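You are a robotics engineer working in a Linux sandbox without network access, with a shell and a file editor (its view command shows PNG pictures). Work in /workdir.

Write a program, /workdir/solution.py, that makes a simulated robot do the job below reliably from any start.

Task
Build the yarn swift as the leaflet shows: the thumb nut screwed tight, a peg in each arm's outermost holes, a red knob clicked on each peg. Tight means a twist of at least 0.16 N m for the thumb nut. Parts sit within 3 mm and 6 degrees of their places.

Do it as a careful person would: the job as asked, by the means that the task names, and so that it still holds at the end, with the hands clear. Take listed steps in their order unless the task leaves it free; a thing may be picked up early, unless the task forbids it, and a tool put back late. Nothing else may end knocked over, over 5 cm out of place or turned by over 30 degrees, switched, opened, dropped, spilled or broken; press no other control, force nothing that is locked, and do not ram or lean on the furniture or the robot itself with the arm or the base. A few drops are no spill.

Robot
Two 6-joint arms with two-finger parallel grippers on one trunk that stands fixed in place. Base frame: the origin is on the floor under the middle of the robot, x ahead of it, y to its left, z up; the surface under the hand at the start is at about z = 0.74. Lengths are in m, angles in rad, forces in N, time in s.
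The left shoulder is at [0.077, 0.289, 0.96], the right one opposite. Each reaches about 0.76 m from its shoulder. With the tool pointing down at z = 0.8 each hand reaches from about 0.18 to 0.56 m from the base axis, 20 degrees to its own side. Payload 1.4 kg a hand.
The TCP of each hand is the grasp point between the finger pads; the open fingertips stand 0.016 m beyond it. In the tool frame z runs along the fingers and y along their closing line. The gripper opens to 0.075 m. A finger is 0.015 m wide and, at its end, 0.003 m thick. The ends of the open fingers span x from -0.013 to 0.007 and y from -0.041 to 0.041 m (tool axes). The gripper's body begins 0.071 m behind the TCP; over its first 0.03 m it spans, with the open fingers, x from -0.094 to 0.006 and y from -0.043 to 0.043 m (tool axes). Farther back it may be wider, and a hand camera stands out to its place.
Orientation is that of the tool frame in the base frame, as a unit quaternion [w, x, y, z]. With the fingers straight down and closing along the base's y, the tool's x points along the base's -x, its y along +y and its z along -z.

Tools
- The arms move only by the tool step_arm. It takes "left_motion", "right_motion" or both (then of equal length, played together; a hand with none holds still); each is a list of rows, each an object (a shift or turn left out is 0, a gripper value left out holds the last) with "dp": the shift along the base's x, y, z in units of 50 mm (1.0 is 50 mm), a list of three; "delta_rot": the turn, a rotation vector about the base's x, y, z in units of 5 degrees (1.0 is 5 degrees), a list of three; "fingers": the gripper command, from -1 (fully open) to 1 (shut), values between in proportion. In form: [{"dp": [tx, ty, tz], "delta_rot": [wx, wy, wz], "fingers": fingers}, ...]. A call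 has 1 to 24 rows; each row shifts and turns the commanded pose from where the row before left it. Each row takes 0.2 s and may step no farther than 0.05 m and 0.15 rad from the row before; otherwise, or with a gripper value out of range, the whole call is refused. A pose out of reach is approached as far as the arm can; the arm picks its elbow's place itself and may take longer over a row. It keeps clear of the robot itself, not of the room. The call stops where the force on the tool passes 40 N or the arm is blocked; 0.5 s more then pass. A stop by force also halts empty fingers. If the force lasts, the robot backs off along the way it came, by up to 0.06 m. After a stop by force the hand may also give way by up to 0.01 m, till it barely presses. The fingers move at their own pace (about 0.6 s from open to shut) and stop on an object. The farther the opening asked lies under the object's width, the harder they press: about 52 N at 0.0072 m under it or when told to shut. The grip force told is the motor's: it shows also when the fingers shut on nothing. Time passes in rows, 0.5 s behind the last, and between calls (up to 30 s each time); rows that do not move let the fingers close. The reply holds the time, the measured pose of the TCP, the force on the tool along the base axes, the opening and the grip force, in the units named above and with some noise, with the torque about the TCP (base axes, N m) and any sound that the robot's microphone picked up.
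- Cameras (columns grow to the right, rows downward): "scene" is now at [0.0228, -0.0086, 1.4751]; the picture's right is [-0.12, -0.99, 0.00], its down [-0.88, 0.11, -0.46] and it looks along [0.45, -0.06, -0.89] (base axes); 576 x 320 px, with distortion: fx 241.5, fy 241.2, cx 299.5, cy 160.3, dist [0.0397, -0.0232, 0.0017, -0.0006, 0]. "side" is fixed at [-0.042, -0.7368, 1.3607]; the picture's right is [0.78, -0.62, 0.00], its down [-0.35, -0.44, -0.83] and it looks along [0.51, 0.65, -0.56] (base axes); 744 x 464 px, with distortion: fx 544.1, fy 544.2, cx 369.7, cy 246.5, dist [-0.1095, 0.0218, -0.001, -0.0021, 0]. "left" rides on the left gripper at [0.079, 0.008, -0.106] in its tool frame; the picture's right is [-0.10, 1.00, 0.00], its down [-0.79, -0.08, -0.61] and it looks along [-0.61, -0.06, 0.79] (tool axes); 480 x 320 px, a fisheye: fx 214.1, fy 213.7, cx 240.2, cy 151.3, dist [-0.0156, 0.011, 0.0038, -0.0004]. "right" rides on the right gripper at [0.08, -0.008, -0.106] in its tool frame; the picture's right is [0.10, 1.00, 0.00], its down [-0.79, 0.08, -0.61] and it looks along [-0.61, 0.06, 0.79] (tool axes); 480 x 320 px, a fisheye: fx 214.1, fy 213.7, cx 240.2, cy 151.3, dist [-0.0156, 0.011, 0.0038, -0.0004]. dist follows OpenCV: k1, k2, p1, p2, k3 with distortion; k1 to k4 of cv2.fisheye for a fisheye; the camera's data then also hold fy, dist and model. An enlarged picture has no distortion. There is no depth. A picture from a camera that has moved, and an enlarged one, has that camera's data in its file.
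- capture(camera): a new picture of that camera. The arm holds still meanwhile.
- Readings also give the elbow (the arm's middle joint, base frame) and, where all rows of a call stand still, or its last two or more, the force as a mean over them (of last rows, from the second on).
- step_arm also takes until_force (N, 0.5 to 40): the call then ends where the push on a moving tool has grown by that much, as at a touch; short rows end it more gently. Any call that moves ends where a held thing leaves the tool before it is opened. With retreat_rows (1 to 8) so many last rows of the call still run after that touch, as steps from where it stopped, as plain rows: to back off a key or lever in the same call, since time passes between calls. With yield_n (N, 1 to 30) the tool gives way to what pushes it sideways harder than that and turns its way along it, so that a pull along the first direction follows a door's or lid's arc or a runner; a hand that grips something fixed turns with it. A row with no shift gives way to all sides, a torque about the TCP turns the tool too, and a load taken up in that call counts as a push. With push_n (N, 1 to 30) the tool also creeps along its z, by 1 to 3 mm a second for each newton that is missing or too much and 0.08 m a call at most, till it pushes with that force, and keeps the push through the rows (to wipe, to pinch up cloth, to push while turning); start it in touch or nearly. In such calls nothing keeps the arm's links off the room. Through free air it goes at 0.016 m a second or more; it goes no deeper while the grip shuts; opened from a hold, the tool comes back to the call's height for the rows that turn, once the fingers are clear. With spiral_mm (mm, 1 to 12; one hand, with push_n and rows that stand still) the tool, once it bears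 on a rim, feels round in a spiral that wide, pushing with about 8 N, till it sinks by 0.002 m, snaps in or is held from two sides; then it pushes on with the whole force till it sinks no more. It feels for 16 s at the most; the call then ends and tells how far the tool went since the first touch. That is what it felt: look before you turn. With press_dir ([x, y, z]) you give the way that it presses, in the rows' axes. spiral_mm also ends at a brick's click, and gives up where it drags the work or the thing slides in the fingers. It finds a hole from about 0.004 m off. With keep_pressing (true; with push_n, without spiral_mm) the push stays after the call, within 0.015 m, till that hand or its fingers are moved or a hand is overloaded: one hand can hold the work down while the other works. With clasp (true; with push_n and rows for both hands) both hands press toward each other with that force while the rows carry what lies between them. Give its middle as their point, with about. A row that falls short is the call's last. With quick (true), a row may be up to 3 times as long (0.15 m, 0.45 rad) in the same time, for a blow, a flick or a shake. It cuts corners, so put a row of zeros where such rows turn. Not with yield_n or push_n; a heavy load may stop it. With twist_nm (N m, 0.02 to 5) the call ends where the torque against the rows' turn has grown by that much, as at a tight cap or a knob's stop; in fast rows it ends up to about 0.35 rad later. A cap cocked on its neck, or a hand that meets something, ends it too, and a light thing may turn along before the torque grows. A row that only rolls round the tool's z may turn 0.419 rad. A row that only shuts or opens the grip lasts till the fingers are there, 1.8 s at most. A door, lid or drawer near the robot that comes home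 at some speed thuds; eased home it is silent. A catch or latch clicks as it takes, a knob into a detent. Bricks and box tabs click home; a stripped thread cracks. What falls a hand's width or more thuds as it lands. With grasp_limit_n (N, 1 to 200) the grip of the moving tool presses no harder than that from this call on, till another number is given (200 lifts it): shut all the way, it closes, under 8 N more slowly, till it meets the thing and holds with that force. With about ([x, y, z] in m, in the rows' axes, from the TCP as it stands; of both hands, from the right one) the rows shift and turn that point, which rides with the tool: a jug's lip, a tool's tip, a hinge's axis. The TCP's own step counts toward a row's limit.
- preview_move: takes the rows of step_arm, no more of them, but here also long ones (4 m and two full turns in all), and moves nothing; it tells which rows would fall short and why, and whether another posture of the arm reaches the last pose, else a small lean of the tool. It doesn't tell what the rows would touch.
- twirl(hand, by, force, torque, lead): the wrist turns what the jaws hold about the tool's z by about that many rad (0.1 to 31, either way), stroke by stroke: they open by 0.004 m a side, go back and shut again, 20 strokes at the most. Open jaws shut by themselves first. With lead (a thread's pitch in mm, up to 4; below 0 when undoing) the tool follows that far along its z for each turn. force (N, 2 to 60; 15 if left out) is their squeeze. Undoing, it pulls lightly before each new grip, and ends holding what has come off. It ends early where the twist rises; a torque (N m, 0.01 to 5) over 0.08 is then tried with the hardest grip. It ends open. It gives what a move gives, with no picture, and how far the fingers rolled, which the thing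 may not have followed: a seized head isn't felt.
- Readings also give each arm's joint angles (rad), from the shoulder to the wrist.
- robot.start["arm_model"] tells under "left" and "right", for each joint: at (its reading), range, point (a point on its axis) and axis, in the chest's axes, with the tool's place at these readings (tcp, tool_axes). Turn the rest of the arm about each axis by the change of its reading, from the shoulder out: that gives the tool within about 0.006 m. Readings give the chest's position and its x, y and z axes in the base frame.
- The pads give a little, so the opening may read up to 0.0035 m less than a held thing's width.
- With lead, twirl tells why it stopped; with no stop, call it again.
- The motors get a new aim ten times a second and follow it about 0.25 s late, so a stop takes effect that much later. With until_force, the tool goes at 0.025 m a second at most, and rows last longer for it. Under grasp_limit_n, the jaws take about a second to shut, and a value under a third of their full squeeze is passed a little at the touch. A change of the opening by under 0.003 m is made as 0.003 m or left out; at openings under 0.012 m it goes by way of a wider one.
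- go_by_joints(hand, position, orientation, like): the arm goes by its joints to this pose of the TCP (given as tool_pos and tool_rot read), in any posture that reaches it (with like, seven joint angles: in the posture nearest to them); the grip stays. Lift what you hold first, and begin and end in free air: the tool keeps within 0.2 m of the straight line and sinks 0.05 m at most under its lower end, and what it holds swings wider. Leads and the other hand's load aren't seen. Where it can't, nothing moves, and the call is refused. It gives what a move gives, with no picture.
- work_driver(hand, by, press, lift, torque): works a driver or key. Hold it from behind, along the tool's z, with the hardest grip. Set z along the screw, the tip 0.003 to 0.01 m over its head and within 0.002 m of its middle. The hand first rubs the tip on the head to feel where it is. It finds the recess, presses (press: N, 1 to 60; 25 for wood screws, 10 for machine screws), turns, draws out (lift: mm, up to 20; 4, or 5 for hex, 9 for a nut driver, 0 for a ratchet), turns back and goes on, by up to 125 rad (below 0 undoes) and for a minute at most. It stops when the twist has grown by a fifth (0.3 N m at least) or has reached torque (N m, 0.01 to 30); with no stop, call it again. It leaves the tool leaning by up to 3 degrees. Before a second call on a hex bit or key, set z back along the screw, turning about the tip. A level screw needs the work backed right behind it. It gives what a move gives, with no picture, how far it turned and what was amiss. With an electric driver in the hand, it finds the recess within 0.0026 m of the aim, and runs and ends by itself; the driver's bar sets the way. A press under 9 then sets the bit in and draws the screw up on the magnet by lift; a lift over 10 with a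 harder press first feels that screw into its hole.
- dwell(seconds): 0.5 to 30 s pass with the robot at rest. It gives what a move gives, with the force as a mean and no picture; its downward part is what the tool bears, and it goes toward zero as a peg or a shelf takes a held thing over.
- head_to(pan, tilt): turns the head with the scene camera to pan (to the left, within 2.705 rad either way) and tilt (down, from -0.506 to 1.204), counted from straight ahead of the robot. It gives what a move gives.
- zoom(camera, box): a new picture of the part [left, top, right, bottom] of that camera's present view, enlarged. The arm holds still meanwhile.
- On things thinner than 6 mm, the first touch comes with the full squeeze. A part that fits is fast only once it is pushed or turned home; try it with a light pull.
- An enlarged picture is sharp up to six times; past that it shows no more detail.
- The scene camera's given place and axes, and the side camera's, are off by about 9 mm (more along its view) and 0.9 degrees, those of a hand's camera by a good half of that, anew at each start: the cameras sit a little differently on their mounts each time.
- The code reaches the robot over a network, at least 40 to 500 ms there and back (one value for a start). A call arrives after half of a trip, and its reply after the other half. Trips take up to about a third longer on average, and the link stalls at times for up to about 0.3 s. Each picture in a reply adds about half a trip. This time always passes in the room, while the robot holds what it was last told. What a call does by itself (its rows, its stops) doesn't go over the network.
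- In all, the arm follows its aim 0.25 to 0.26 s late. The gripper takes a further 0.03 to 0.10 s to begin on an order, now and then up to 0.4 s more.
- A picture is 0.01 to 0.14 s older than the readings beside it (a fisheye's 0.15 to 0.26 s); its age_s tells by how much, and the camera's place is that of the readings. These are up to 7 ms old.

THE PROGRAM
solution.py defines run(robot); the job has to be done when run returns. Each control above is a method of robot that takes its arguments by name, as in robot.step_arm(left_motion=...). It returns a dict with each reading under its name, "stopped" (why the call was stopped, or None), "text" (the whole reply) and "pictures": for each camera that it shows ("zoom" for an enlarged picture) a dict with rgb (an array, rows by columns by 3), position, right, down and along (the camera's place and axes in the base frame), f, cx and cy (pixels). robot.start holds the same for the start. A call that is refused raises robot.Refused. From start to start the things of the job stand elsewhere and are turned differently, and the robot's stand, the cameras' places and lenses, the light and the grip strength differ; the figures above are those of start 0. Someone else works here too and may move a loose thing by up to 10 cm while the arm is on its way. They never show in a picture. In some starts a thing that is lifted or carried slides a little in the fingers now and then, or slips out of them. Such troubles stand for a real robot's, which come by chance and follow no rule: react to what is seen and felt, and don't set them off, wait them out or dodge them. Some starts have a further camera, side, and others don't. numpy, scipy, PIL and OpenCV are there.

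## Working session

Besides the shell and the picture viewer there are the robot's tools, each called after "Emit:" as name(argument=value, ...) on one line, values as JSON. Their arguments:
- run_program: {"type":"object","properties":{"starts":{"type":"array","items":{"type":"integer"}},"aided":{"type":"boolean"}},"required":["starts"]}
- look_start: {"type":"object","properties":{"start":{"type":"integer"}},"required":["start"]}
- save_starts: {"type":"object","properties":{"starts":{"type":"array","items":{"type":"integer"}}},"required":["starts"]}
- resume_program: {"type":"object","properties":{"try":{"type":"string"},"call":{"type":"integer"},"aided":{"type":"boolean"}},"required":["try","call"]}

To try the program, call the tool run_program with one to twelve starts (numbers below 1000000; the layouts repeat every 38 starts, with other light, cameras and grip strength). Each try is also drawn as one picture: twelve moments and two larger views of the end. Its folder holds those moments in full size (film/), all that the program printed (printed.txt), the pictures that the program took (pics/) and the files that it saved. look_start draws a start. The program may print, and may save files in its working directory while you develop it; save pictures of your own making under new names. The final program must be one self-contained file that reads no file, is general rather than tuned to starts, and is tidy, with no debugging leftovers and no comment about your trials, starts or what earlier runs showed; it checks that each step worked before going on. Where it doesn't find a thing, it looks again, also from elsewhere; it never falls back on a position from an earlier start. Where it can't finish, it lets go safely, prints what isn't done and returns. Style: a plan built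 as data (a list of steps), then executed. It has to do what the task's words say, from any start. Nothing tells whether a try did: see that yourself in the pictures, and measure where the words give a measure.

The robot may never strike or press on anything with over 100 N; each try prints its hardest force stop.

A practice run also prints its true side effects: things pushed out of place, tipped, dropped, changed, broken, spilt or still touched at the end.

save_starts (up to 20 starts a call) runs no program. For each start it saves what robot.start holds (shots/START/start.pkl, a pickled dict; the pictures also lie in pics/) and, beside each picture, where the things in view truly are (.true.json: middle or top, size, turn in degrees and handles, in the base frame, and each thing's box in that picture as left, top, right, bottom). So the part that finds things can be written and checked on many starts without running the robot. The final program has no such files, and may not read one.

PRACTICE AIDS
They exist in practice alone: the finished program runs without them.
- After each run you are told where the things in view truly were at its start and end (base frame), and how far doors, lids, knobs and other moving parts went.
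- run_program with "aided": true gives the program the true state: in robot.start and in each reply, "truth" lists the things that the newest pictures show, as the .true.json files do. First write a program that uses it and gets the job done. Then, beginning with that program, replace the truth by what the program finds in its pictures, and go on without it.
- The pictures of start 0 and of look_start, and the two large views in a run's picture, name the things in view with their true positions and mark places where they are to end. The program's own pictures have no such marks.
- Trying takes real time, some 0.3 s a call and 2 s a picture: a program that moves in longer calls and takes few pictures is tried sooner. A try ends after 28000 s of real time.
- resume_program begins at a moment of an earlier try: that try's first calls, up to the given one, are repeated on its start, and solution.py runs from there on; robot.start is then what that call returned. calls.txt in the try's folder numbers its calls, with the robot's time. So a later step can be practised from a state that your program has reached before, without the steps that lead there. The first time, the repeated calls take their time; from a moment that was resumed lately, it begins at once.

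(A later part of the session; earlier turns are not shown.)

```bash
cd /workdir && cat src/h_skills.py
```

```text
# --------------------------------------------------------------------------- handling the parts

# degrees by which a part may lean when it is set down, the best first; at 90 it is laid down
LEANS = {**dict.fromkeys(KIT, (0, 12, -12, 22, -22, 32, -32, 90, -90)), **dict.fromkeys(BARS, (0,)),
         "peg": (90, 75, 60, 45, 30, -30, -45, -60, -75, -90)}
ASKEW = {"spacer": 1.2, "washer": 3, "nut": 2, "peg": 2, "knob": 2.5}     # degrees it may lean going on
NUT_HOME, THREAD = 0.077, 0.00125
SNUG, TIGHT, FIRM = 0.13, 0.19, 0.27                      # N m on the nut, beyond the wrist's friction
ROCK = 6 * DEG                                            # how far the arms give way to a push


class Fitter(Hands):
    """Taking, setting down, turning and fitting."""

    def __init__(self, robot):
        super().__init__(robot)
        self.wound, self.idle = 0.0, []                   # the nut's turns, and the twists that they took

    def take(self, plan):
        """Picks a part up; gives False, with the hand over it, if it lies otherwise than planned."""
        arm, part, width = plan.arm, plan.part, GRIPS[plan.part.kind][0]
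        part.T, offset = plan.stance, inv(plan.stance) @ plan.at
        self.park(but=arm)
        self.travel(arm, plan.at @ HOVER, width + GAPE)
        self.inspect(arm, part)
        change = untwist(inv(plan.stance) @ part.T)
        if np.linalg.norm(change[:3]) > 0.008 or np.linalg.norm(change[3:]) > 6 * DEG:
            return False
        at = part.T @ offset
        arm.move(shifted(at, Z * 0.002), pace=0.015)
        if arm.trim(at, PADS, np.diag([2 * MM, 2 * MM, 1.5 * MM] + [1.5 * DEG] * 3), 5) > 3:
            raise Setback(f"the {arm.hand} hand does not get round the {part.kind}")
        arm.grip(0)
        if not -0.0045 < arm.opening - width < 0.002:
            raise Setback(f"the fingers have not closed on the {part.kind}")
        if part.kind not in BARS:                         # once lifted, its distance is hard to tell
            self.look(arm, free=[part])
        T = inv(arm.T) @ part.T
        axis = T[:3, 1] if part.kind in BARS else T[:3, 2]
        T = turned(T, swing(axis, Y * axis if part.kind in BARS else axis - Y * axis), PADS)
        self.forget(part)
        part.T = part.home = shifted(T, -Y * T[1, 3])
        part.carried, part.solids, arm.load = True, part.solids + SHADED.get(part.kind, []), part
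        arm.move(shifted(arm.T, 0.035 * (Z if part.kind in (*BARS, *FIXTURES) else -arm.T[:3, 2])), pace=0.012)
        return True

    def let_go(self, arm, rise):
        part, arm.load = arm.load, None
        part = Body(part.kind, arm.T @ part.T)
        self.bodies.append(part)
        arm.grip(arm.opening + 0.013)
        arm.move(shifted(arm.T, Z * rise), pace=0.02)
        return part

    def set_down(self, arm, seats):
        """Stands the part in a hand on one of some places on the board."""
        part = arm.load
        plan = self.choose_put(arm, seats, 0.01, LEANS[part.kind]) if seats else Plan(np.inf)
        if plan.cost == np.inf:
            raise Setback(f"there is no place to set the {part.kind} down")
        self.travel(arm, shifted(plan.put, Z * 0.03) @ inv(part.T))
        self.look(arm, apply(arm.T, part.middle), [part])
        arm.move(shifted(plan.put, -Z * 0.003) @ inv(part.T), pace=0.01, free=False)
        part = self.let_go(arm, 0.05)
        x, y, _ = apply(inv(self.bodies[0].T), part.middle)
        toppled = 1 if part.kind == "peg" else part.toppled
        yaw = np.arctan2(*part.T[1::-1, 2 * (toppled == 1)]) - yaw_of(self.bodies[0].T)
        part.T = self.bodies[0].T @ rests(part.kind, x, y, yaw, toppled)[0]
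        self.inspect(arm, part)

    def put_aside(self, arm):
        self.set_down(arm, self.free_spots(arm.load, arm.T[:3, 3]))

    def relocate(self, part):
        """Moves a part that is awkward to take to a free spot."""
        spots, leans = self.free_spots(part, part.p), LEANS[part.kind]
        plan = self.choose(part, spots, 0.01, leans)
        if plan.cost < np.inf:
            if self.take(plan):
                self.set_down(plan.arm, spots)
            return
        for rotor, angle in itertools.product(self.built("lower arm"), (45, 22, -22, 90)):
            with supposing(rotor, rotor.T @ flat(0, 0, 0, angle * DEG)):
                plan = self.choose(part, spots, 0.01, leans)
            if plan.cost < np.inf:
                self.turn_arms(angle * DEG)
                return self.relocate(part)
        self.distrust(part)
        raise Setback(f"no hand can take the {part.kind}")

    def pushes(self, angle):
        """Ways to turn the arms with the side of the shut fingers: costs, hands and tool poses."""
        rotor, sign = self.one("lower arm"), np.sign(angle)
        corners = np.vstack([solid.samples for solid in gripper(0).solids])
        spokes = yaw_of(rotor.T) + np.arange(0, 4, 1 if self.built("upper arm") else 2) * np.pi / 2
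        for arm in self.arms:
            ways, costs = [], []
            for skew, pitch in itertools.product(range(-90, 91, 30), (0, 12, 24)):
                R = turn(Z * (arm.chain.bearing(rotor.p) + skew * DEG)) @ turn(-Y * pitch * DEG) @ DOWN
                points = corners @ R.T
                tips = points[points[:, 2] < points[:, 2].min() + 0.016]
                for spoke, radius in itertools.product(spokes, (0.075, 0.11)):
                    ways.append([])
                    costs.append(0.002 * pitch ** 2 + 0.5 * (radius < 0.1))
                    for step in np.r_[-sign * 0.014 / radius, np.linspace(0, angle, 5)]:
                        out = heading(spoke + step)
                        ahead = sign * np.cross(Z, out)
                        ways[-1].append(pose(rotor.p + radius * out - (0.015 + (tips @ ahead).max()) * ahead
                                             + Z * (0.002 - tips[:, 2].min()), R))
            ways = np.array(ways)
            lifted = nudged(ways[:, [0, -1]], np.r_[Z * 0.04, 0, 0, 0])
            costs = costs + 3 * strain(arm, np.concatenate([ways, lifted], 1)).mean(1)
            yield from ((cost, arm, way) for cost, way in zip(costs, ways) if cost < np.inf)

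    def push_arms(self, angle):
        """Turns the arms in one push; gives False if no hand can."""
        rotor, rooms, solids = self.one("lower arm"), [], hand_solids(0)
        for step in np.r_[0, np.linspace(0, angle, 5)]:
            with supposing(rotor, rotor.T @ flat(0, 0, 0, step)):
                rooms.append(self.room(*self.swift()[1:]))
        for _, arm, way in sorted(self.pushes(angle), key=lambda push: push[0]):
            if arm.load is None and all(room.gap(solids, shifted(T, Z * rise), 0.012) > 0.01
                                        for room, T in zip(rooms, way) for rise in (0, 0.04)):
                break
        else:
            return False
        self.park(but=arm)
        self.travel(arm, shifted(way[0], Z * 0.04), 0)
        before = flat(*rotor.p, yaw_of(rotor.T))
        self.look(arm, free=self.swift())
        if abs(wrap(yaw_of(rotor.T) - yaw_of(before))) < 4 * DEG:
            way = nudged(way, np.r_[rotor.p - before[:3, 3], 0, 0, 0])
            arm.move(way[0], pace=0.015)
            arm.follow(np.vstack([arm.line(*way[1:], pace=0.008)]), free=False)
            arm.move(shifted(arm.T, unit(way[-2, :3, 3] - way[-1, :3, 3]) * 0.003 + Z * 0.04), pace=0.02)
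            rotor.place(flat(*rotor.p, yaw_of(before) + angle))
            self.look(arm, free=self.swift())
        return True

    def turn_arms(self, angle, within=7 * DEG):
        """Turns the arms about the bolt by an angle."""
        rotor, foot = self.one("lower arm"), self.one("foot")
        left, most = angle, 100 * DEG
        goal = yaw_of(rotor.T) - yaw_of(foot.T) + angle
        for _ in range(10):
            if abs(left) < within:
                return
            if not self.push_arms(left / np.ceil(abs(left) / most)):
                most /= 2
            left = wrap(goal - yaw_of(rotor.T) + yaw_of(foot.T))
        raise Setback("the arms do not turn as they should")

    def line_up(self, arm, base, seat, entry, other, farther):
        """Brings the part in a hand over its seat, so that the shoulder alone lowers it in.

        Unless the other hand sees better, the part is taken to be so much farther off than it looks.
        """
        part, free = arm.load, [arm.load] + list(dict.fromkeys(self.swift() + base.chain))
        part.slack = 1.0
        for attempt in range(5):
            self.look(arm, apply(base.T @ seat, Z * entry), free,
                      wide=attempt == 0 or part.kind in BARS)
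            if base.support < 0.2 and base.seen > 30:
                raise Setback(f"the {base.kind} is not where it was")
            if other:
                self.cross_look(arm, other, base)
            held = shifted(part.T, farther * part.slack * unit(part.p - arm.mount[:3, 3]))
            (q,), (margin,) = arm.solve(shifted(base.T @ seat, Z * entry) @ inv(held), arm.q)
            if margin < 0 or np.linalg.norm(rotvec((inv(arm.T) @ arm.forward(q)[0][0])[:3, :3])) > 15 * DEG:
                raise Setback(f"the {part.kind} has turned in the fingers, or its place has")
            motion = arm.forward(q)[1][0][:, 1]
            motion, rate = motion / motion[2], np.eye(6)[1] / motion[2]
            askew, spin = ASKEW.get(part.kind, 1.5) * DEG, (1.5 if part.kind in LAPPED else 8) * DEG
            slack = np.diag([0.6 * MM, 0.6 * MM, 0, askew, askew, spin])
            slack[2], before = 0.002 * motion, arm.q
            left = arm.trim(arm.forward(q + 0.0055 * rate)[0][0], part.p, slack)
            if attempt and left < 1.6 and np.abs(arm.q - before).max() < 0.012 or attempt > 1 and left > 3:
                break
        if left > 2:
            raise Setback(f"the {part.kind} cannot be lined up from here")
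        return rate

    def insert(self, arm, base, seat):
        """Fits the part in a hand to its seat and lets go of it."""
        part, entry = arm.load, FITS[arm.load.kind][2]
        plan = self.choose_put(arm, [(0, base.T @ seat)], entry)
        part.tries += 1
        if plan.cost == np.inf:
            raise Setback(f"the {arm.hand} hand does not reach the {part.kind}'s place")
        seat = inv(base.T) @ plan.put

        def tool(height):
            return shifted(base.T @ seat, Z * height) @ inv(part.T)

        def height():
            return (arm.T @ part.T - base.T @ seat)[2, 3]

        finish = {"peg": self.press_peg, "knob": self.press_knob}.get(part.kind, self.slide_down)
        self.park(but=arm)
        self.travel(arm, tool(entry + 0.02))
        other = None if part.kind in BARS else self.watcher(arm, plan.put[:3, 3] + Z * entry)
        for farther in (0, -0.002, 0.002, -0.004):
            rate = self.line_up(arm, base, seat, entry, other, farther)
            path = [arm.q - rate * (height() - entry + 0.007) * t for t in (1 / 3, 2 / 3, 1)]
            arm.follow(path, free=False)
            if height() > entry - 0.003:
                arm.follow(path[-1:], free=False, push=4)
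            if finish(arm, tool, height):
                break
            print(f"the {part.kind} did not go in; once more")
            arm.move(tool(max(height(), 0) + 0.005), tool(entry + 0.012), pace=0.012, free=False)
        else:
            raise Setback(f"the {part.kind} does not go in")
        part = self.let_go(arm, 0.045 if part.kind in ("peg", "knob") else max(entry + 0.012, 0.03))
        part.mount(base, spun_like(seat, inv(base.T) @ part.T) if part.kind == "lower arm" else seat)
        free = dict.fromkeys(self.swift() + [body for body in part.chain if body.kind in PLAY])
        self.look(arm, part.middle, list(free), wide=True)
        if part.support < 0.2 and part.seen > 10:
            self.forget(part)
            raise Setback(f"the {part.kind} is not seen in its place")

    def slide_down(self, arm, tool, height):
        """Lowers a part that has met the bolt's end down the bolt."""
        part, entry = arm.load, FITS[arm.load.kind][2]
        if height() > entry - 0.002:
            return False
        for level in (0.014, -0.004) if part.kind in LAPPED else (-0.004,):
            for aim in np.linspace(height(), level, int(abs(height() - level) / 0.02) + 2)[1:]:
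                arm.move(tool(aim), pace=0.008, free=False)
                if height() > max(aim, 0) + 0.011:
                    return False
            if level > 0:
                self.look(arm, apply(arm.T, part.p), [part] + self.swift())
                arm.trim(tool(level), part.p, np.diag([2 * MM, 2 * MM, 3 * MM, 2 * DEG, 2 * DEG, 0.8 * DEG]), 4)
        tips = apply(inv(part.T), np.vstack([solid.corners for solid in FINGERS[1]]))[:, 2].min()
        if height() + min(tips, 0) > 0.002:
            arm.move(tool(-0.004), free=False, push=5)
            arm.relax()
        return height() + min(tips, 0) < 0.0045

    def rocked(self, T, tilt):
        """A tool pose at an arm's end, when the arms have given way by a tilt."""
        hub = self.one("lower arm").p
        return turned(T, np.cross(Z, unit((T[:3, 3] - hub) * [1, 1, 0])) * tilt, hub)

    def press_peg(self, arm, tool, height):
        """Pushes a peg home; one that has missed its hole stands too high at the arms' stop."""
        path = arm.line(tool(0.002), self.rocked(tool(0), ROCK), pace=0.006)
        arm.follow(path, free=False)
        if height() > -0.013:
            arm.follow(path[-1:], free=False, push=4)
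        if height() > -0.0115:
            return False
        arm.press(-7 * Z)
        arm.move(self.rocked(tool(0), DEG), pace=0.008, free=False)
        return True

    def press_knob(self, arm, tool, height):
        """Presses a knob on, harder and harder, till it is heard to snap."""
        arm.heard = ""
        arm.move(self.rocked(tool(0), ROCK), pace=0.006, free=False)
        way = self.rocked(pose(arm.T[:3, 3]), 2 * ROCK)[:3, :3] @ -Z       # inward, lest the swift tip
        for force in (8, 12, 15, 18, 21, 24):
            arm.press(force * way)
            if "snap" in arm.heard or "click" in arm.heard:
                arm.relax()
                arm.move(self.rocked(tool(0), DEG), pace=0.008, free=False)
                return True
            if height() < -0.035:
                break
        arm.relax()
        return False

    def stroke(self, nut):
        """The hand, grasp and yaws of the longest clockwise turn that can be given the nut."""
        best = (-np.inf,)
        for arm, pitch in itertools.product(self.arms, range(0, 25, 6)):
            yaws, way = arm.chain.bearing(nut.p) + np.arange(135, -136, -7.5) * DEG, grasp("nut", pitch * DEG)
            poses = np.array([[flat(*nut.p[:2], TOP + z, yaw) @ way for z in (NUT_HOME, 0.105)] for yaw in yaws])
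            runs = itertools.groupby(zip(np.isfinite(strain(arm, poses)).all(1), yaws), key=lambda r: r[0])
            for run in ([yaw for _, yaw in group] for ok, group in runs if ok):
                best = max(best, (len(run) - 0.4 * pitch, arm, way, np.array(run)), key=lambda b: b[0])
        if len(best) == 1 or len(best[3]) < 6:
            raise Setback("no hand can turn the nut")
        return best[1:]

    def wind(self, arm, path):
        """One stroke on the gripped nut. Once it is snug, it is pressed hard, so that the feet
        hold on the board, and turned on. Gives the steps made and the twist then reached."""
        done, twists = 0, []
        while done < len(path) - 1 and len(twists) < 5 and max(twists, default=0) < FIRM:
            steps = 2 if twists else 4 if self.wound > 4.4 or not self.idle else 16
            arm.follow(path[done + 1:done + 1 + steps], free=False, push=17 if twists else 9)
            done = min(done + steps, len(path) - 1)
            twist = arm.twist - np.median(self.idle or [min(arm.twist, 0.25)])
            if twists or twist > SNUG:
                twists.append(twist)
            else:
                self.idle.append(arm.twist)
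            if twists and self.wound < 3.5:
                raise Setback("the nut binds before it is down")
        return done, max(twists[1:] + [twist for twist in twists if twist > FIRM], default=0)

    def screw(self, nut):
        """Screws the nut down, stroke by stroke, till it is tight."""
        foot, free = nut.base, self.swift() + [nut]
        arm, way, yaws = self.stroke(nut)

        def tool(yaw, rise=0.002):
            return flat(*(nut.p + Z * rise), yaw) @ way

        self.park(but=arm)
        self.travel(arm, tool(yaws[0], 0.025), 0.055)
        self.look(arm, nut.middle, free, wide=True)
        arm.move(tool(yaws[0]), pace=0.012)
        self.look(arm, nut.middle, free)
        for _ in range(int(10 * 2 * np.pi / np.ptp(yaws))):
            arm.trim(tool(yaws[0]), PADS, np.diag([1.5 * MM] * 3 + [1.5 * DEG] * 2 + [8 * DEG]), 3)
            arm.grip(0)
            if abs(arm.opening - GRIPS["nut"][0]) > 0.003:
                raise Setback("the fingers have not closed on the nut")
            done, twist = self.wind(arm, arm.solve([tool(yaw) for yaw in yaws])[0])
            arm.relax()
            arm.grip(0.055)
            turns = (yaws[0] - yaws[done]) / (2 * np.pi)
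            self.wound += turns
            nut.mount(foot, flat(0, 0, max(NUT_HOME, nut.seat[2, 3] - THREAD * turns)))
            arm.follow(arm.solve([tool(yaw, 0.004) for yaw in yaws[done::-1]])[0])
            self.look(arm, nut.middle, free, wide=self.wound > 4.4)
            if twist > TIGHT and nut.seat[2, 3] < NUT_HOME + 0.004:
                arm.move(tool(yaws[0], 0.025), pace=0.015)
                return
        raise Setback("the nut does not come tight")
```

```bash
cd /workdir && cat src/i_plan.py src/f_bench.py
```

```text
# --------------------------------------------------------------------------- the job

class Builder(Fitter):
    """The steps of the plan. Each one returns at once if its result stands already."""

    def __init__(self, robot):
        super().__init__(robot)
        self.sited = self.tight = False
        self.site = None

    def goals(self, kind, seats):
        """Seats as costs and poses. Close to a shoulder, a peg comes down too slanted;
        beyond the bolt, the wrist leans the wrong way for the push that a knob needs."""
        def cost(p):
            return max(0, {"peg": 120 * (0.28 - min(arm.chain.distance(p) for arm in self.arms)),
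                           "knob": 40 * (p[0] + 0.03 - self.one("foot").p[0])}.get(kind, 0))
        return [(cost(T[:3, 3]), T) for T in (base.T @ seat for base, seat in seats)]

    def plan_for(self, part, seats):
        """The best way to bring a part to a seat; the lower arm has to suit the upper one too."""
        goals = self.goals(part.kind, seats)
        for k, (_, T) in enumerate(goals if part.kind == "lower arm" else []):
            with supposing(part, T):
                plans = [self.plan_for(bar, [(part, flat(0, 0, 0, np.pi / 2))])
                         for bar in self.loose("upper arm")]
            goals[k] = min([20.0] + [plan.cost for plan in plans]), T
        return self.choose(part, goals, FITS[part.kind][2])

    def best_turn(self, kind, planner):
        """The turn of the arms, most often none, after which the planner finds the best plan."""
        angles = {"upper arm": (30, -30, 60, -60, 90), "peg": (90, -90, 180), "knob": (90, -90, 180)}
        rotor, best = (self.built("lower arm") or self.all("foot"))[0], (np.inf, 0, Plan(np.inf))
        for angle in np.array((0, *angles.get(kind, ()))) * DEG:
            extra = (2 + abs(angle) / 2) * (angle != 0)
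            if best[0] > extra + 4:
                with supposing(rotor, rotor.T @ flat(0, 0, 0, angle)):
                    for plan in planner():
                        best = min(best, (plan.cost + extra, angle, plan), key=lambda b: b[0])
        return best[1:]

    def fetch(self, kind):
        """Takes a loose part to its seat, or does what has to come before that."""
        parts, seats = self.loose(kind), self.seats(kind)
        ready = [part for part in parts if kind == "peg" or not part.askew]
        angle, plan = self.best_turn(kind, lambda: (self.plan_for(part, seats) for part in ready))
        if plan.cost == np.inf:
            self.relocate(parts[0])
        elif angle:
            self.turn_arms(angle)
        elif self.take(plan):
            self.insert(plan.arm, *seats[plan.seat])

    def carry_on(self, arm):
        """Tries once more to fit the part that a hand is left holding; then takes it anew."""
        part, seats = arm.load, self.seats(arm.load.kind)
        angle, plan = self.best_turn(part.kind, lambda: [self.choose_put(
            arm, self.goals(part.kind, seats), FITS[part.kind][2])])
        if plan.cost == np.inf or part.tries >= (4 if part.kind == "peg" else 2):
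            self.put_aside(arm)
        elif angle:
            self.turn_arms(angle)
        else:
            self.insert(arm, *seats[plan.seat])

    def build(self, kind, count=1):
        """Sees to it that so many parts of a kind are in their seats."""
        for _ in range(12):
            if len(self.built(kind)) >= count:
                return
            holder = next((arm for arm in self.arms if arm.load), None)
            if holder and holder.load.kind != kind:
                self.put_aside(holder)
            elif not holder and not self.loose(kind):
                self.survey(kind)
                if not self.loose(kind) and len(self.built(kind)) < count:
                    raise Setback(f"no {kind} is to be seen")
            else:
                if kind in ("peg", "knob"):               # over a foot the arms bear a push
                    self.align_arms(np.pi / 2, 8 * DEG)
                self.carry_on(holder) if holder else self.fetch(kind)
        raise Setback(f"the {kind} cannot be taken")

    def find_parts(self):
        """Finds the board and the parts; after a setback, checks what was known of them."""
        if not self.bodies:
            self.robot.head_to(pan=-0.05, tilt=1.0)
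        else:
            self.take_stock()
        if not self.all("foot") and not self.site or not all(arm.calibrated for arm in self.arms):
            self.survey()
            if not self.all("foot") or not all(arm.calibrated for arm in self.arms):
                raise Setback("the pictures do not show enough to begin")

    def sites(self, foot, cross):
        """Poses near the foot's own where the swift has room and the hands reach it, with costs."""
        clutter, tall = self.clutter(foot, cross), self.clutter(foot, above=0.05)
        spokes = np.linspace(-0.125, 0.125, 11)[:, None, None] * [X, Y]
        hubs = []
        for shift in itertools.product(np.arange(-0.042, 0.043, 0.014), repeat=2):
            hub, far = foot.p + (*shift, 0), np.hypot(*shift)
            near, farther = sorted(arm.chain.distance(hub) for arm in self.arms)
            if far < 0.043:
                hubs.append((50 * max(0, near - 0.41) + 10 * max(0, farther - 0.5) + 8 * far
                             + 300 * max(0, 0.205 - tall(hub)) + 15 * max(0, 0.13 - clutter(hub)), hub))
        hubs = sorted(hubs, key=lambda h: h[0])
        for cost, hub in hubs[:3] + [h for h in hubs[3:] if np.allclose(h[1], foot.p)]:
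            for angle in np.arange(-45, 91, 15) * DEG:
                T = flat(*hub, yaw_of(foot.T) + angle)
                if clutter(apply(T, spokes)).min() > 0.03:
                    yield cost + 0.3 * abs(angle) + 1.0 * (not np.allclose(T, foot.T, atol=1e-3)), T

    def site_foot(self):
        """Shifts and turns the foot a little, if the hands reach it much better that way."""
        while not self.sited:
            holder = next((arm for arm in self.arms if arm.load), None)
            if holder:
                self.set_down(holder, self.site)
                self.sited = True
                return
            if not self.all("foot") or not self.all("cross foot"):
                self.survey()
            foot, cross, sites = self.one("foot"), self.one("cross foot"), []
            for cost, T in self.sites(foot, cross):
                with supposing(foot, T):
                    sites.append((cost + min(30, self.plan_for(cross, self.seats(cross.kind)).cost), T))
            plan = self.choose(foot, sites, 0.01)
            best = min(sites, key=lambda site: site[0], default=(0, foot.T))[1]
            self.sited = plan.cost == np.inf or np.allclose(best, foot.T, atol=1e-3)
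            if not self.sited:
                self.site = [sites[plan.seat]]
                self.take(plan)

    def clear_nook(self):
        """Moves the small parts that the arms would shut in, or that lean under them."""
        for _ in range(8):
            hub = self.one("foot").p
            parts = [part for part in self.loose("nut") + self.loose("knob")
                     if np.linalg.norm(part.p - hub) < 0.2 and (part.p[0] < 0.3 or part.askew)]
            if not parts or self.built("cross foot") or any(arm.load for arm in self.arms):
                return
            self.relocate(parts[0])

    def tighten(self):
        if not self.tight:
            self.screw(self.built("nut")[0])
            self.tight = True

    def align_arms(self, period=np.pi, within=3 * DEG):
        """Turns the lower arm into line with the foot, or with either foot."""
        self.turn_arms(wrap(yaw_of(self.one("foot").T) - yaw_of(self.one("lower arm").T), period), within)

    def review(self):
        self.take_stock()
        if self.missing():
            raise Setback(f"a {self.missing()[0]} is not in its place")

    def recover(self):
        """Takes all push off the hands, frees empty ones and lifts them clear."""
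        for arm in self.arms:
            if arm.T[2, 3] < TOP + 0.2:
                with contextlib.suppress(Setback, self.robot.Refused):
                    arm.shunned.append(arm.q if arm.goal is None else arm.goal)
                    arm.relax()
                    if arm.load is None and arm.shut:
                        arm.grip(arm.opening + 0.014)
                    room, solids = self.room(), hand_solids(arm.opening, arm.load)
                    rungs = arm.rungs(arm.q, 6)
                    gaps = [room.gap(solids, T, 0.012) for T in arm.forward(np.array(rungs))[0]]
                    arm.follow(rungs[:max(2, np.argmax(gaps) + 1)], free=False)

    def give_up(self):
        """Sets down what the hands hold and takes them away."""
        for arm in self.arms:
            with contextlib.suppress(Setback, self.robot.Refused):
                if arm.load is not None:
                    self.put_aside(arm)
        with contextlib.suppress(Setback, self.robot.Refused):
            self.park()


PLAN = [
    ("find the parts", Builder.find_parts),
    ("set the foot within reach", Builder.site_foot),
    ("clear the room for the swift", Builder.clear_nook),
    ("lap the cross foot over the foot", Builder.build, "cross foot"),
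    ("put the spacer on the bolt", Builder.build, "spacer"),
    ("put the washer on the bolt", Builder.build, "washer"),
    ("put the arm with its notch up on the bolt", Builder.build, "lower arm"),
    ("lap the other arm over it", Builder.build, "upper arm"),
    ("put the thumb nut on the bolt", Builder.build, "nut"),
    ("screw the thumb nut tight", Builder.tighten),
    *[(f"push peg {n} into an outermost hole", Builder.build, "peg", n) for n in (1, 2, 3, 4)],
    *[(f"click knob {n} onto a peg", Builder.build, "knob", n) for n in (1, 2, 3, 4)],
    ("turn the arms into line with the feet", Builder.align_arms),
    ("take the hands away and check the swift", Builder.review),
]
TRIES = 6


def run(robot):
    """Works through the plan; after a setback it goes through it again from the top."""
    builder, setbacks, index = Builder(robot), Counter(), 0
    while index < len(PLAN):
        name, action, *arguments = PLAN[index]
        try:
            action(builder, *arguments)
            index += 1
        except (Setback, robot.Refused) as trouble:
            print(f"{name}: {trouble}")
            setbacks[name] += 1
            builder.recover()
            if setbacks[name] == TRIES:
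                builder.give_up()
                print("Not done:", "; ".join(step[0] for step in PLAN[index:]))
                return
            index = 0
    print("The yarn swift is built.")


# --------------------------------------------------------------------------- looking

KIT = [*BARS, "spacer", "washer", "nut"] + ["peg", "knob"] * 4
# kind: what it goes on, its height there, and how far over that it meets bolt, hole or pin
FITS = {"cross foot": ("foot", 0.0, 0.081), "spacer": ("foot", 0.018, 0.072),
        "washer": ("foot", 0.052, 0.038), "lower arm": ("foot", 0.058, 0.032),
        "upper arm": ("lower arm", 0.0, 0.023), "nut": ("foot", 0.0845, 0.0055),
        "peg": ("arms", 0.003, 0.015), "knob": ("peg", 0.082, 0.007)}
LAPPED = ("cross foot", "upper arm")                      # these drop into their base's notch
PADS = np.array([-1, 0, 9]) * MM                          # the middle of the pads, in the tool's axes
IN_HAND = spread([1, 0.5, 1], [0.7, 3, 0.7])               # how a part may sit between the fingers
PLAY = {"lower arm": spread(0.4, [2, 2, 3]), "upper arm": spread(0.3, 0.7),     # and on its base
        "peg": spread([0.3, 0.3, 1], [1.2, 1.2, 0.1]), "nut": spread([0.4, 0.4, 1.5], 0.1)}


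def zoom_box(lens, P, magnify):
    """The part of a camera's view around a point given in its axes."""
    half = (np.full(2, lens.size[1]) if lens.fisheye else lens.size) / 2 / magnify
    middle = np.clip(lens.project(P), half, lens.size - half)
    return [int(round(v)) for v in (*(middle - half), *(middle + half))]


class Bench:
    """What is known of the things on the table, and the ways to look at them."""

    def __init__(self, robot):
        self.robot = robot
        self.arms = [Arm(robot, hand) for hand in ("left", "right")]
        self.bodies, self.phantoms = [], []
        self.platform, self.trunk = Body("platform", pose()), Body("trunk", pose())
        self.head_error = pose()

    def all(self, kind):
        return [body for body in self.bodies if body.kind == kind]

    def one(self, kind):
        if not self.all(kind):
            raise Setback(f"the {kind} is not to be seen")
        return self.all(kind)[0]

    def built(self, kind):
        return [body for body in self.all(kind) if body.base is not None]

    def loose(self, kind):
        return [body for body in self.all(kind) if body.base is None]

    def seats(self, kind):
        """The empty seats for a kind of part, each as its base and its pose on that."""
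        on, z, _ = FITS[kind]
        if kind == "peg":
            seats = [(bar, flat(side * HOLES[-1] * MM, 0, z)) for bar in self.swift()[1:] for side in (1, -1)]
        elif kind == "knob":
            seats = [(peg, flat(0, 0, z)) for peg in self.built("peg")]
        else:
            yaws = range(0, 180, 15) if kind == "lower arm" else [90 * (kind in LAPPED)]
            seats = [(self.one(on), flat(0, 0, z, yaw * DEG)) for yaw in yaws]
        return [(base, seat) for base, seat in seats if not any(
            rider.kind == kind and np.linalg.norm((rider.home - seat)[:2, 3]) < 0.01 for rider in base.riders)]

    def swift(self):
        """The parts of the swift that can move against each other or the board."""
        return self.all("foot") + self.built("lower arm") + self.built("upper arm")

    def missing(self):
        """The kinds of the parts that are neither on the table nor in a hand."""
        known = self.bodies + [arm.load for arm in self.arms if arm.load]
        return list((Counter(KIT) - Counter(body.kind for body in known)).elements())

    def forget(self, body):
        self.bodies = [other for other in self.bodies if other not in body.family]
        body.mount(None)

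    def distrust(self, body):
        self.forget(body)
        self.phantoms.append(body)

    def around(self, arm=None):
        hand = [gripper(arm.opening + 0.001 * arm.shut)] + [arm.load] * bool(arm.load) if arm else []
        return self.bodies + [self.platform] + hand

    def seek(self, sight, bodies, body, span):
        """Searches about for a body that has moved. Feet and arms share the bolt but turn apart."""
        if body.carried:
            sight.seek(body, bodies, Y, PADS, np.arange(-72, 73, 4) * DEG, 0.014)
            if tilt_of(inv(body.home) @ body.T) > 10 * DEG:
                body.home = body.T
            return
        rotors = self.built("lower arm") if body in self.swift() else []
        for rotor in rotors:
            rotor.mount(None)
        turns = np.arange(-45, 46, 1.5) * DEG if body.kind in BARS else np.zeros(1)
        sight.seek(body, bodies, Z, body.p, turns, span, max(0.003, span / 20))
        for rotor in rotors:
            foot = self.one("foot")
            foot.place(shifted(foot.T, (body.p - foot.p) * [1, 1, 0]))
            rotor.mount(foot, flat(0, 0, rotor.p[2] - foot.p[2], yaw_of(rotor.T) - yaw_of(foot.T)))

    def adjust(self, sight, bodies, free, span=0.021):
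        """Fits the camera and the free bodies; searches about for those that do not agree."""
        def fit():
            for body in free:
                body.cov = (body.slack * (carry_over(IN_HAND, body.T) + spread([0, 0, 3], 0)) if body.carried
                            else PLAY[body.kind] if body.base else on_top(body.T))
            return sight.fit(bodies, free, (7, 5, 4, 3, 3), only=[b for b in bodies if b.kind != "gripper"])

        agreement, swift = fit(), self.swift()
        for body in sorted(free, key=lambda b: b not in swift[1:]):
            group = [b for b in body.family if body in swift[1:] or not set(b.chain) & set(swift[1:])]
            support = sum(b.support * b.seen for b in group) / max(sum(b.seen for b in group), 1)
            if sum(b.seen for b in group) < 20 or support > 0.5 + 0.1 * body.carried or body.base and body not in swift[:2]:
                continue
            camera, states = sight.C, [dict(vars(b)) for b in bodies]
            self.seek(sight, bodies, body, span)
            again = fit()
            if sum((b.support - support - 0.1) * b.seen for b in group) > 0:
                agreement = again
            else:
                sight.C = camera
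                for other, state in zip(bodies, states):
                    vars(other).update(state)
        return agreement

    def overview(self):
        """Pictures of the head's camera: the whole, and each half of the board enlarged."""
        view = View(self.robot.capture(camera="scene")["pictures"]["scene"])
        sight = Sight([view], view.T @ self.head_error, spread(9, 1))
        board = self.bodies[0].T if self.bodies else find_board(sight)
        if board is None:
            raise Setback("the board is not to be seen")
        for side in (1, -1):
            corners = list(itertools.product((-0.2, 0.21), (-0.04 * side, 0.46 * side), (0, 0.04)))
            uv = view.project(apply(inv(sight.C) @ board, corners))
            part = zoom_box(view, view.rays([(uv.min(0) + uv.max(0)) / 2])[0],
                            max(1.5, (view.size / np.ptp(uv, axis=0)).min()))
            sight.views.append(View(self.robot.zoom(camera="scene", box=part)["pictures"]["zoom"]))
        if not self.bodies:
            first = [Body("board", board)]
            first += Search(sight, first + [self.platform]).find(BARS, 0.35)
            for body in first:
                body.cov = on_top(body.T, 15, 2)
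            if sight.fit(first + [self.platform], first, (8, 6, 4, 3, 3)) < 0.45:
                raise Setback("the board does not look as it should")
            self.bodies, self.head_error = first[:1], inv(view.T) @ sight.C
        return sight

    def shoot(self, arm, close=None, wide=True, magnify=2.0):
        """Takes the hand camera's whole view and one enlarged around a point in the room."""
        views = []
        if wide:
            views.append(View(self.robot.capture(camera=arm.hand)["pictures"][arm.hand]))
        if close is not None:
            part = zoom_box(arm.lens, apply(inv(arm.T @ arm.mount), close), magnify)
            views.append(View(self.robot.zoom(camera=arm.hand, box=part)["pictures"]["zoom"]))
        moved = arm.since_look()
        return Sight(views, arm.T @ arm.mount, spread(1 + 4 * moved, 0.3 + 1.5 * moved), arm.mount)

    def orient(self, arm, sight):
        """Finds where the camera stands from the room's edges in its whole view."""
        bodies, guess, tries = self.around(arm), sight.C, []
        for span in (max(2 * np.sqrt(sight.cov[3, 3]), 2 * DEG), 7 * DEG, 12 * DEG):
            sight.C = guess
            sight.aim(bodies, span)
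            tries.append((sight.fit(bodies, (), (9, 6, 4), only=self.bodies, start=guess), sight.C))
            if tries[-1][0] > 0.45:
                break
        sight.C = max(tries, key=lambda t: t[0])[1]

    def look(self, arm, close=None, free=(), wide=False):
        """Fits the hand's pose and that of the free bodies to new pictures of its camera."""
        far = arm.since_look() > 0.15
        sight, bodies = self.shoot(arm, close, wide or far or close is None), self.around(arm)
        if far:
            self.orient(arm, sight)
        if arm.load in free and (wide or far):
            sight.seek(arm.load, bodies, Y, PADS, np.arange(-8, 9, 4) * DEG, 0.012)
        if self.adjust(sight, bodies, list(free)) < 0.2:
            raise Setback(f"the {arm.hand} camera does not show what it should")
        arm.correct(sight.C @ inv(arm.mount))
        return sight

    def cross_look(self, arm, other, base):
        """Settles, from the other hand's camera, what a hand's own cannot tell: how far off
        the part in that hand is, compared with the base that it is to go on."""
        part, hand = arm.load, Body("gripper", arm.T)
        ray = np.r_[unit((inv(part.T) @ arm.mount)[:3, 3]), 0, 0, 0]
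        twin = Body(part.kind, arm.T @ part.T, np.outer(ray, ray) * (4 * MM) ** 2
                    + carry_over(spread(0.5, [0.5, 4, 0.5]), pose(R=part.T[:3, :3])))
        hand.solids = hand_solids(arm.opening)
        sight = self.shoot(other, twin.p, False, min(6, 11 * np.linalg.norm(twin.p - other.T[:3, 3]) + 0.5))
        sight.cov, bodies = spread(3, 0.3), self.around(other) + [hand, twin]
        sight.aim(bodies, 0.8 * DEG)
        sight.fit(bodies, [twin], (10, 7, 5, 4, 3, 3), only=[base, twin])
        if all(body.support > 0.55 and body.seen > 8 for body in (base, twin)):
            part.T = part.home = inv(arm.T) @ twin.T
            part.slack = 0.1

    def calibrate(self, arm):
        """Finds how the camera sits on its hand, from the fingers in its view."""
        sight = self.shoot(arm, apply(arm.T, [0, 0, -0.005]), magnify=1.6)
        self.orient(arm, sight)
        hand = gripper(arm.opening)
        sight.seek(hand, self.bodies + [hand], Z, PADS, np.zeros(1), 0.016)
        sight.fit(self.bodies + [hand], [hand], (8, 6, 4, 3, 2), camera=False, only=[hand])
        if hand.support < 0.45:
            raise Setback(f"the {arm.hand} camera does not show its fingers")
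        sight.mount = arm.mount = inv(hand.T) @ arm.mount
        arm.correct(sight.C @ inv(arm.mount))
        return sight

    def inspect(self, arm, part):
        """Looks at a loose part from close by, and finds it anew if it is not where it was."""
        before = part.T
        sight = self.look(arm, part.middle, [part], wide=True)
        search = Search(sight, [body for body in self.around(arm) if body is not part])
        best = search.trial(part.kind, inv(search.board.T) @ part.T)
        if part.kind not in BARS:
            best = search.resettle(best)
            if best.support < 0.78 or best.toppled:
                best = max(best, search.resettle(best, part.kind != "washer"), key=lambda body: body.merit)
            if best.support < 0.4 or best.total < 15:
                best = max([best] + search.trials([part.kind]), key=lambda body: body.merit)
        elif best.support < 0.85:
            best = max([best] + search.trials([part.kind]), key=lambda bar: bar.support * min(bar.seen, 150))
        if best.support < 0.25 or best.total < 10:
            self.distrust(part)
            raise Setback(f"the {part.kind} is not where it was")
        part.T = spun_like(best.T, before, np.pi if part.kind in BARS else 1e-9)
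```

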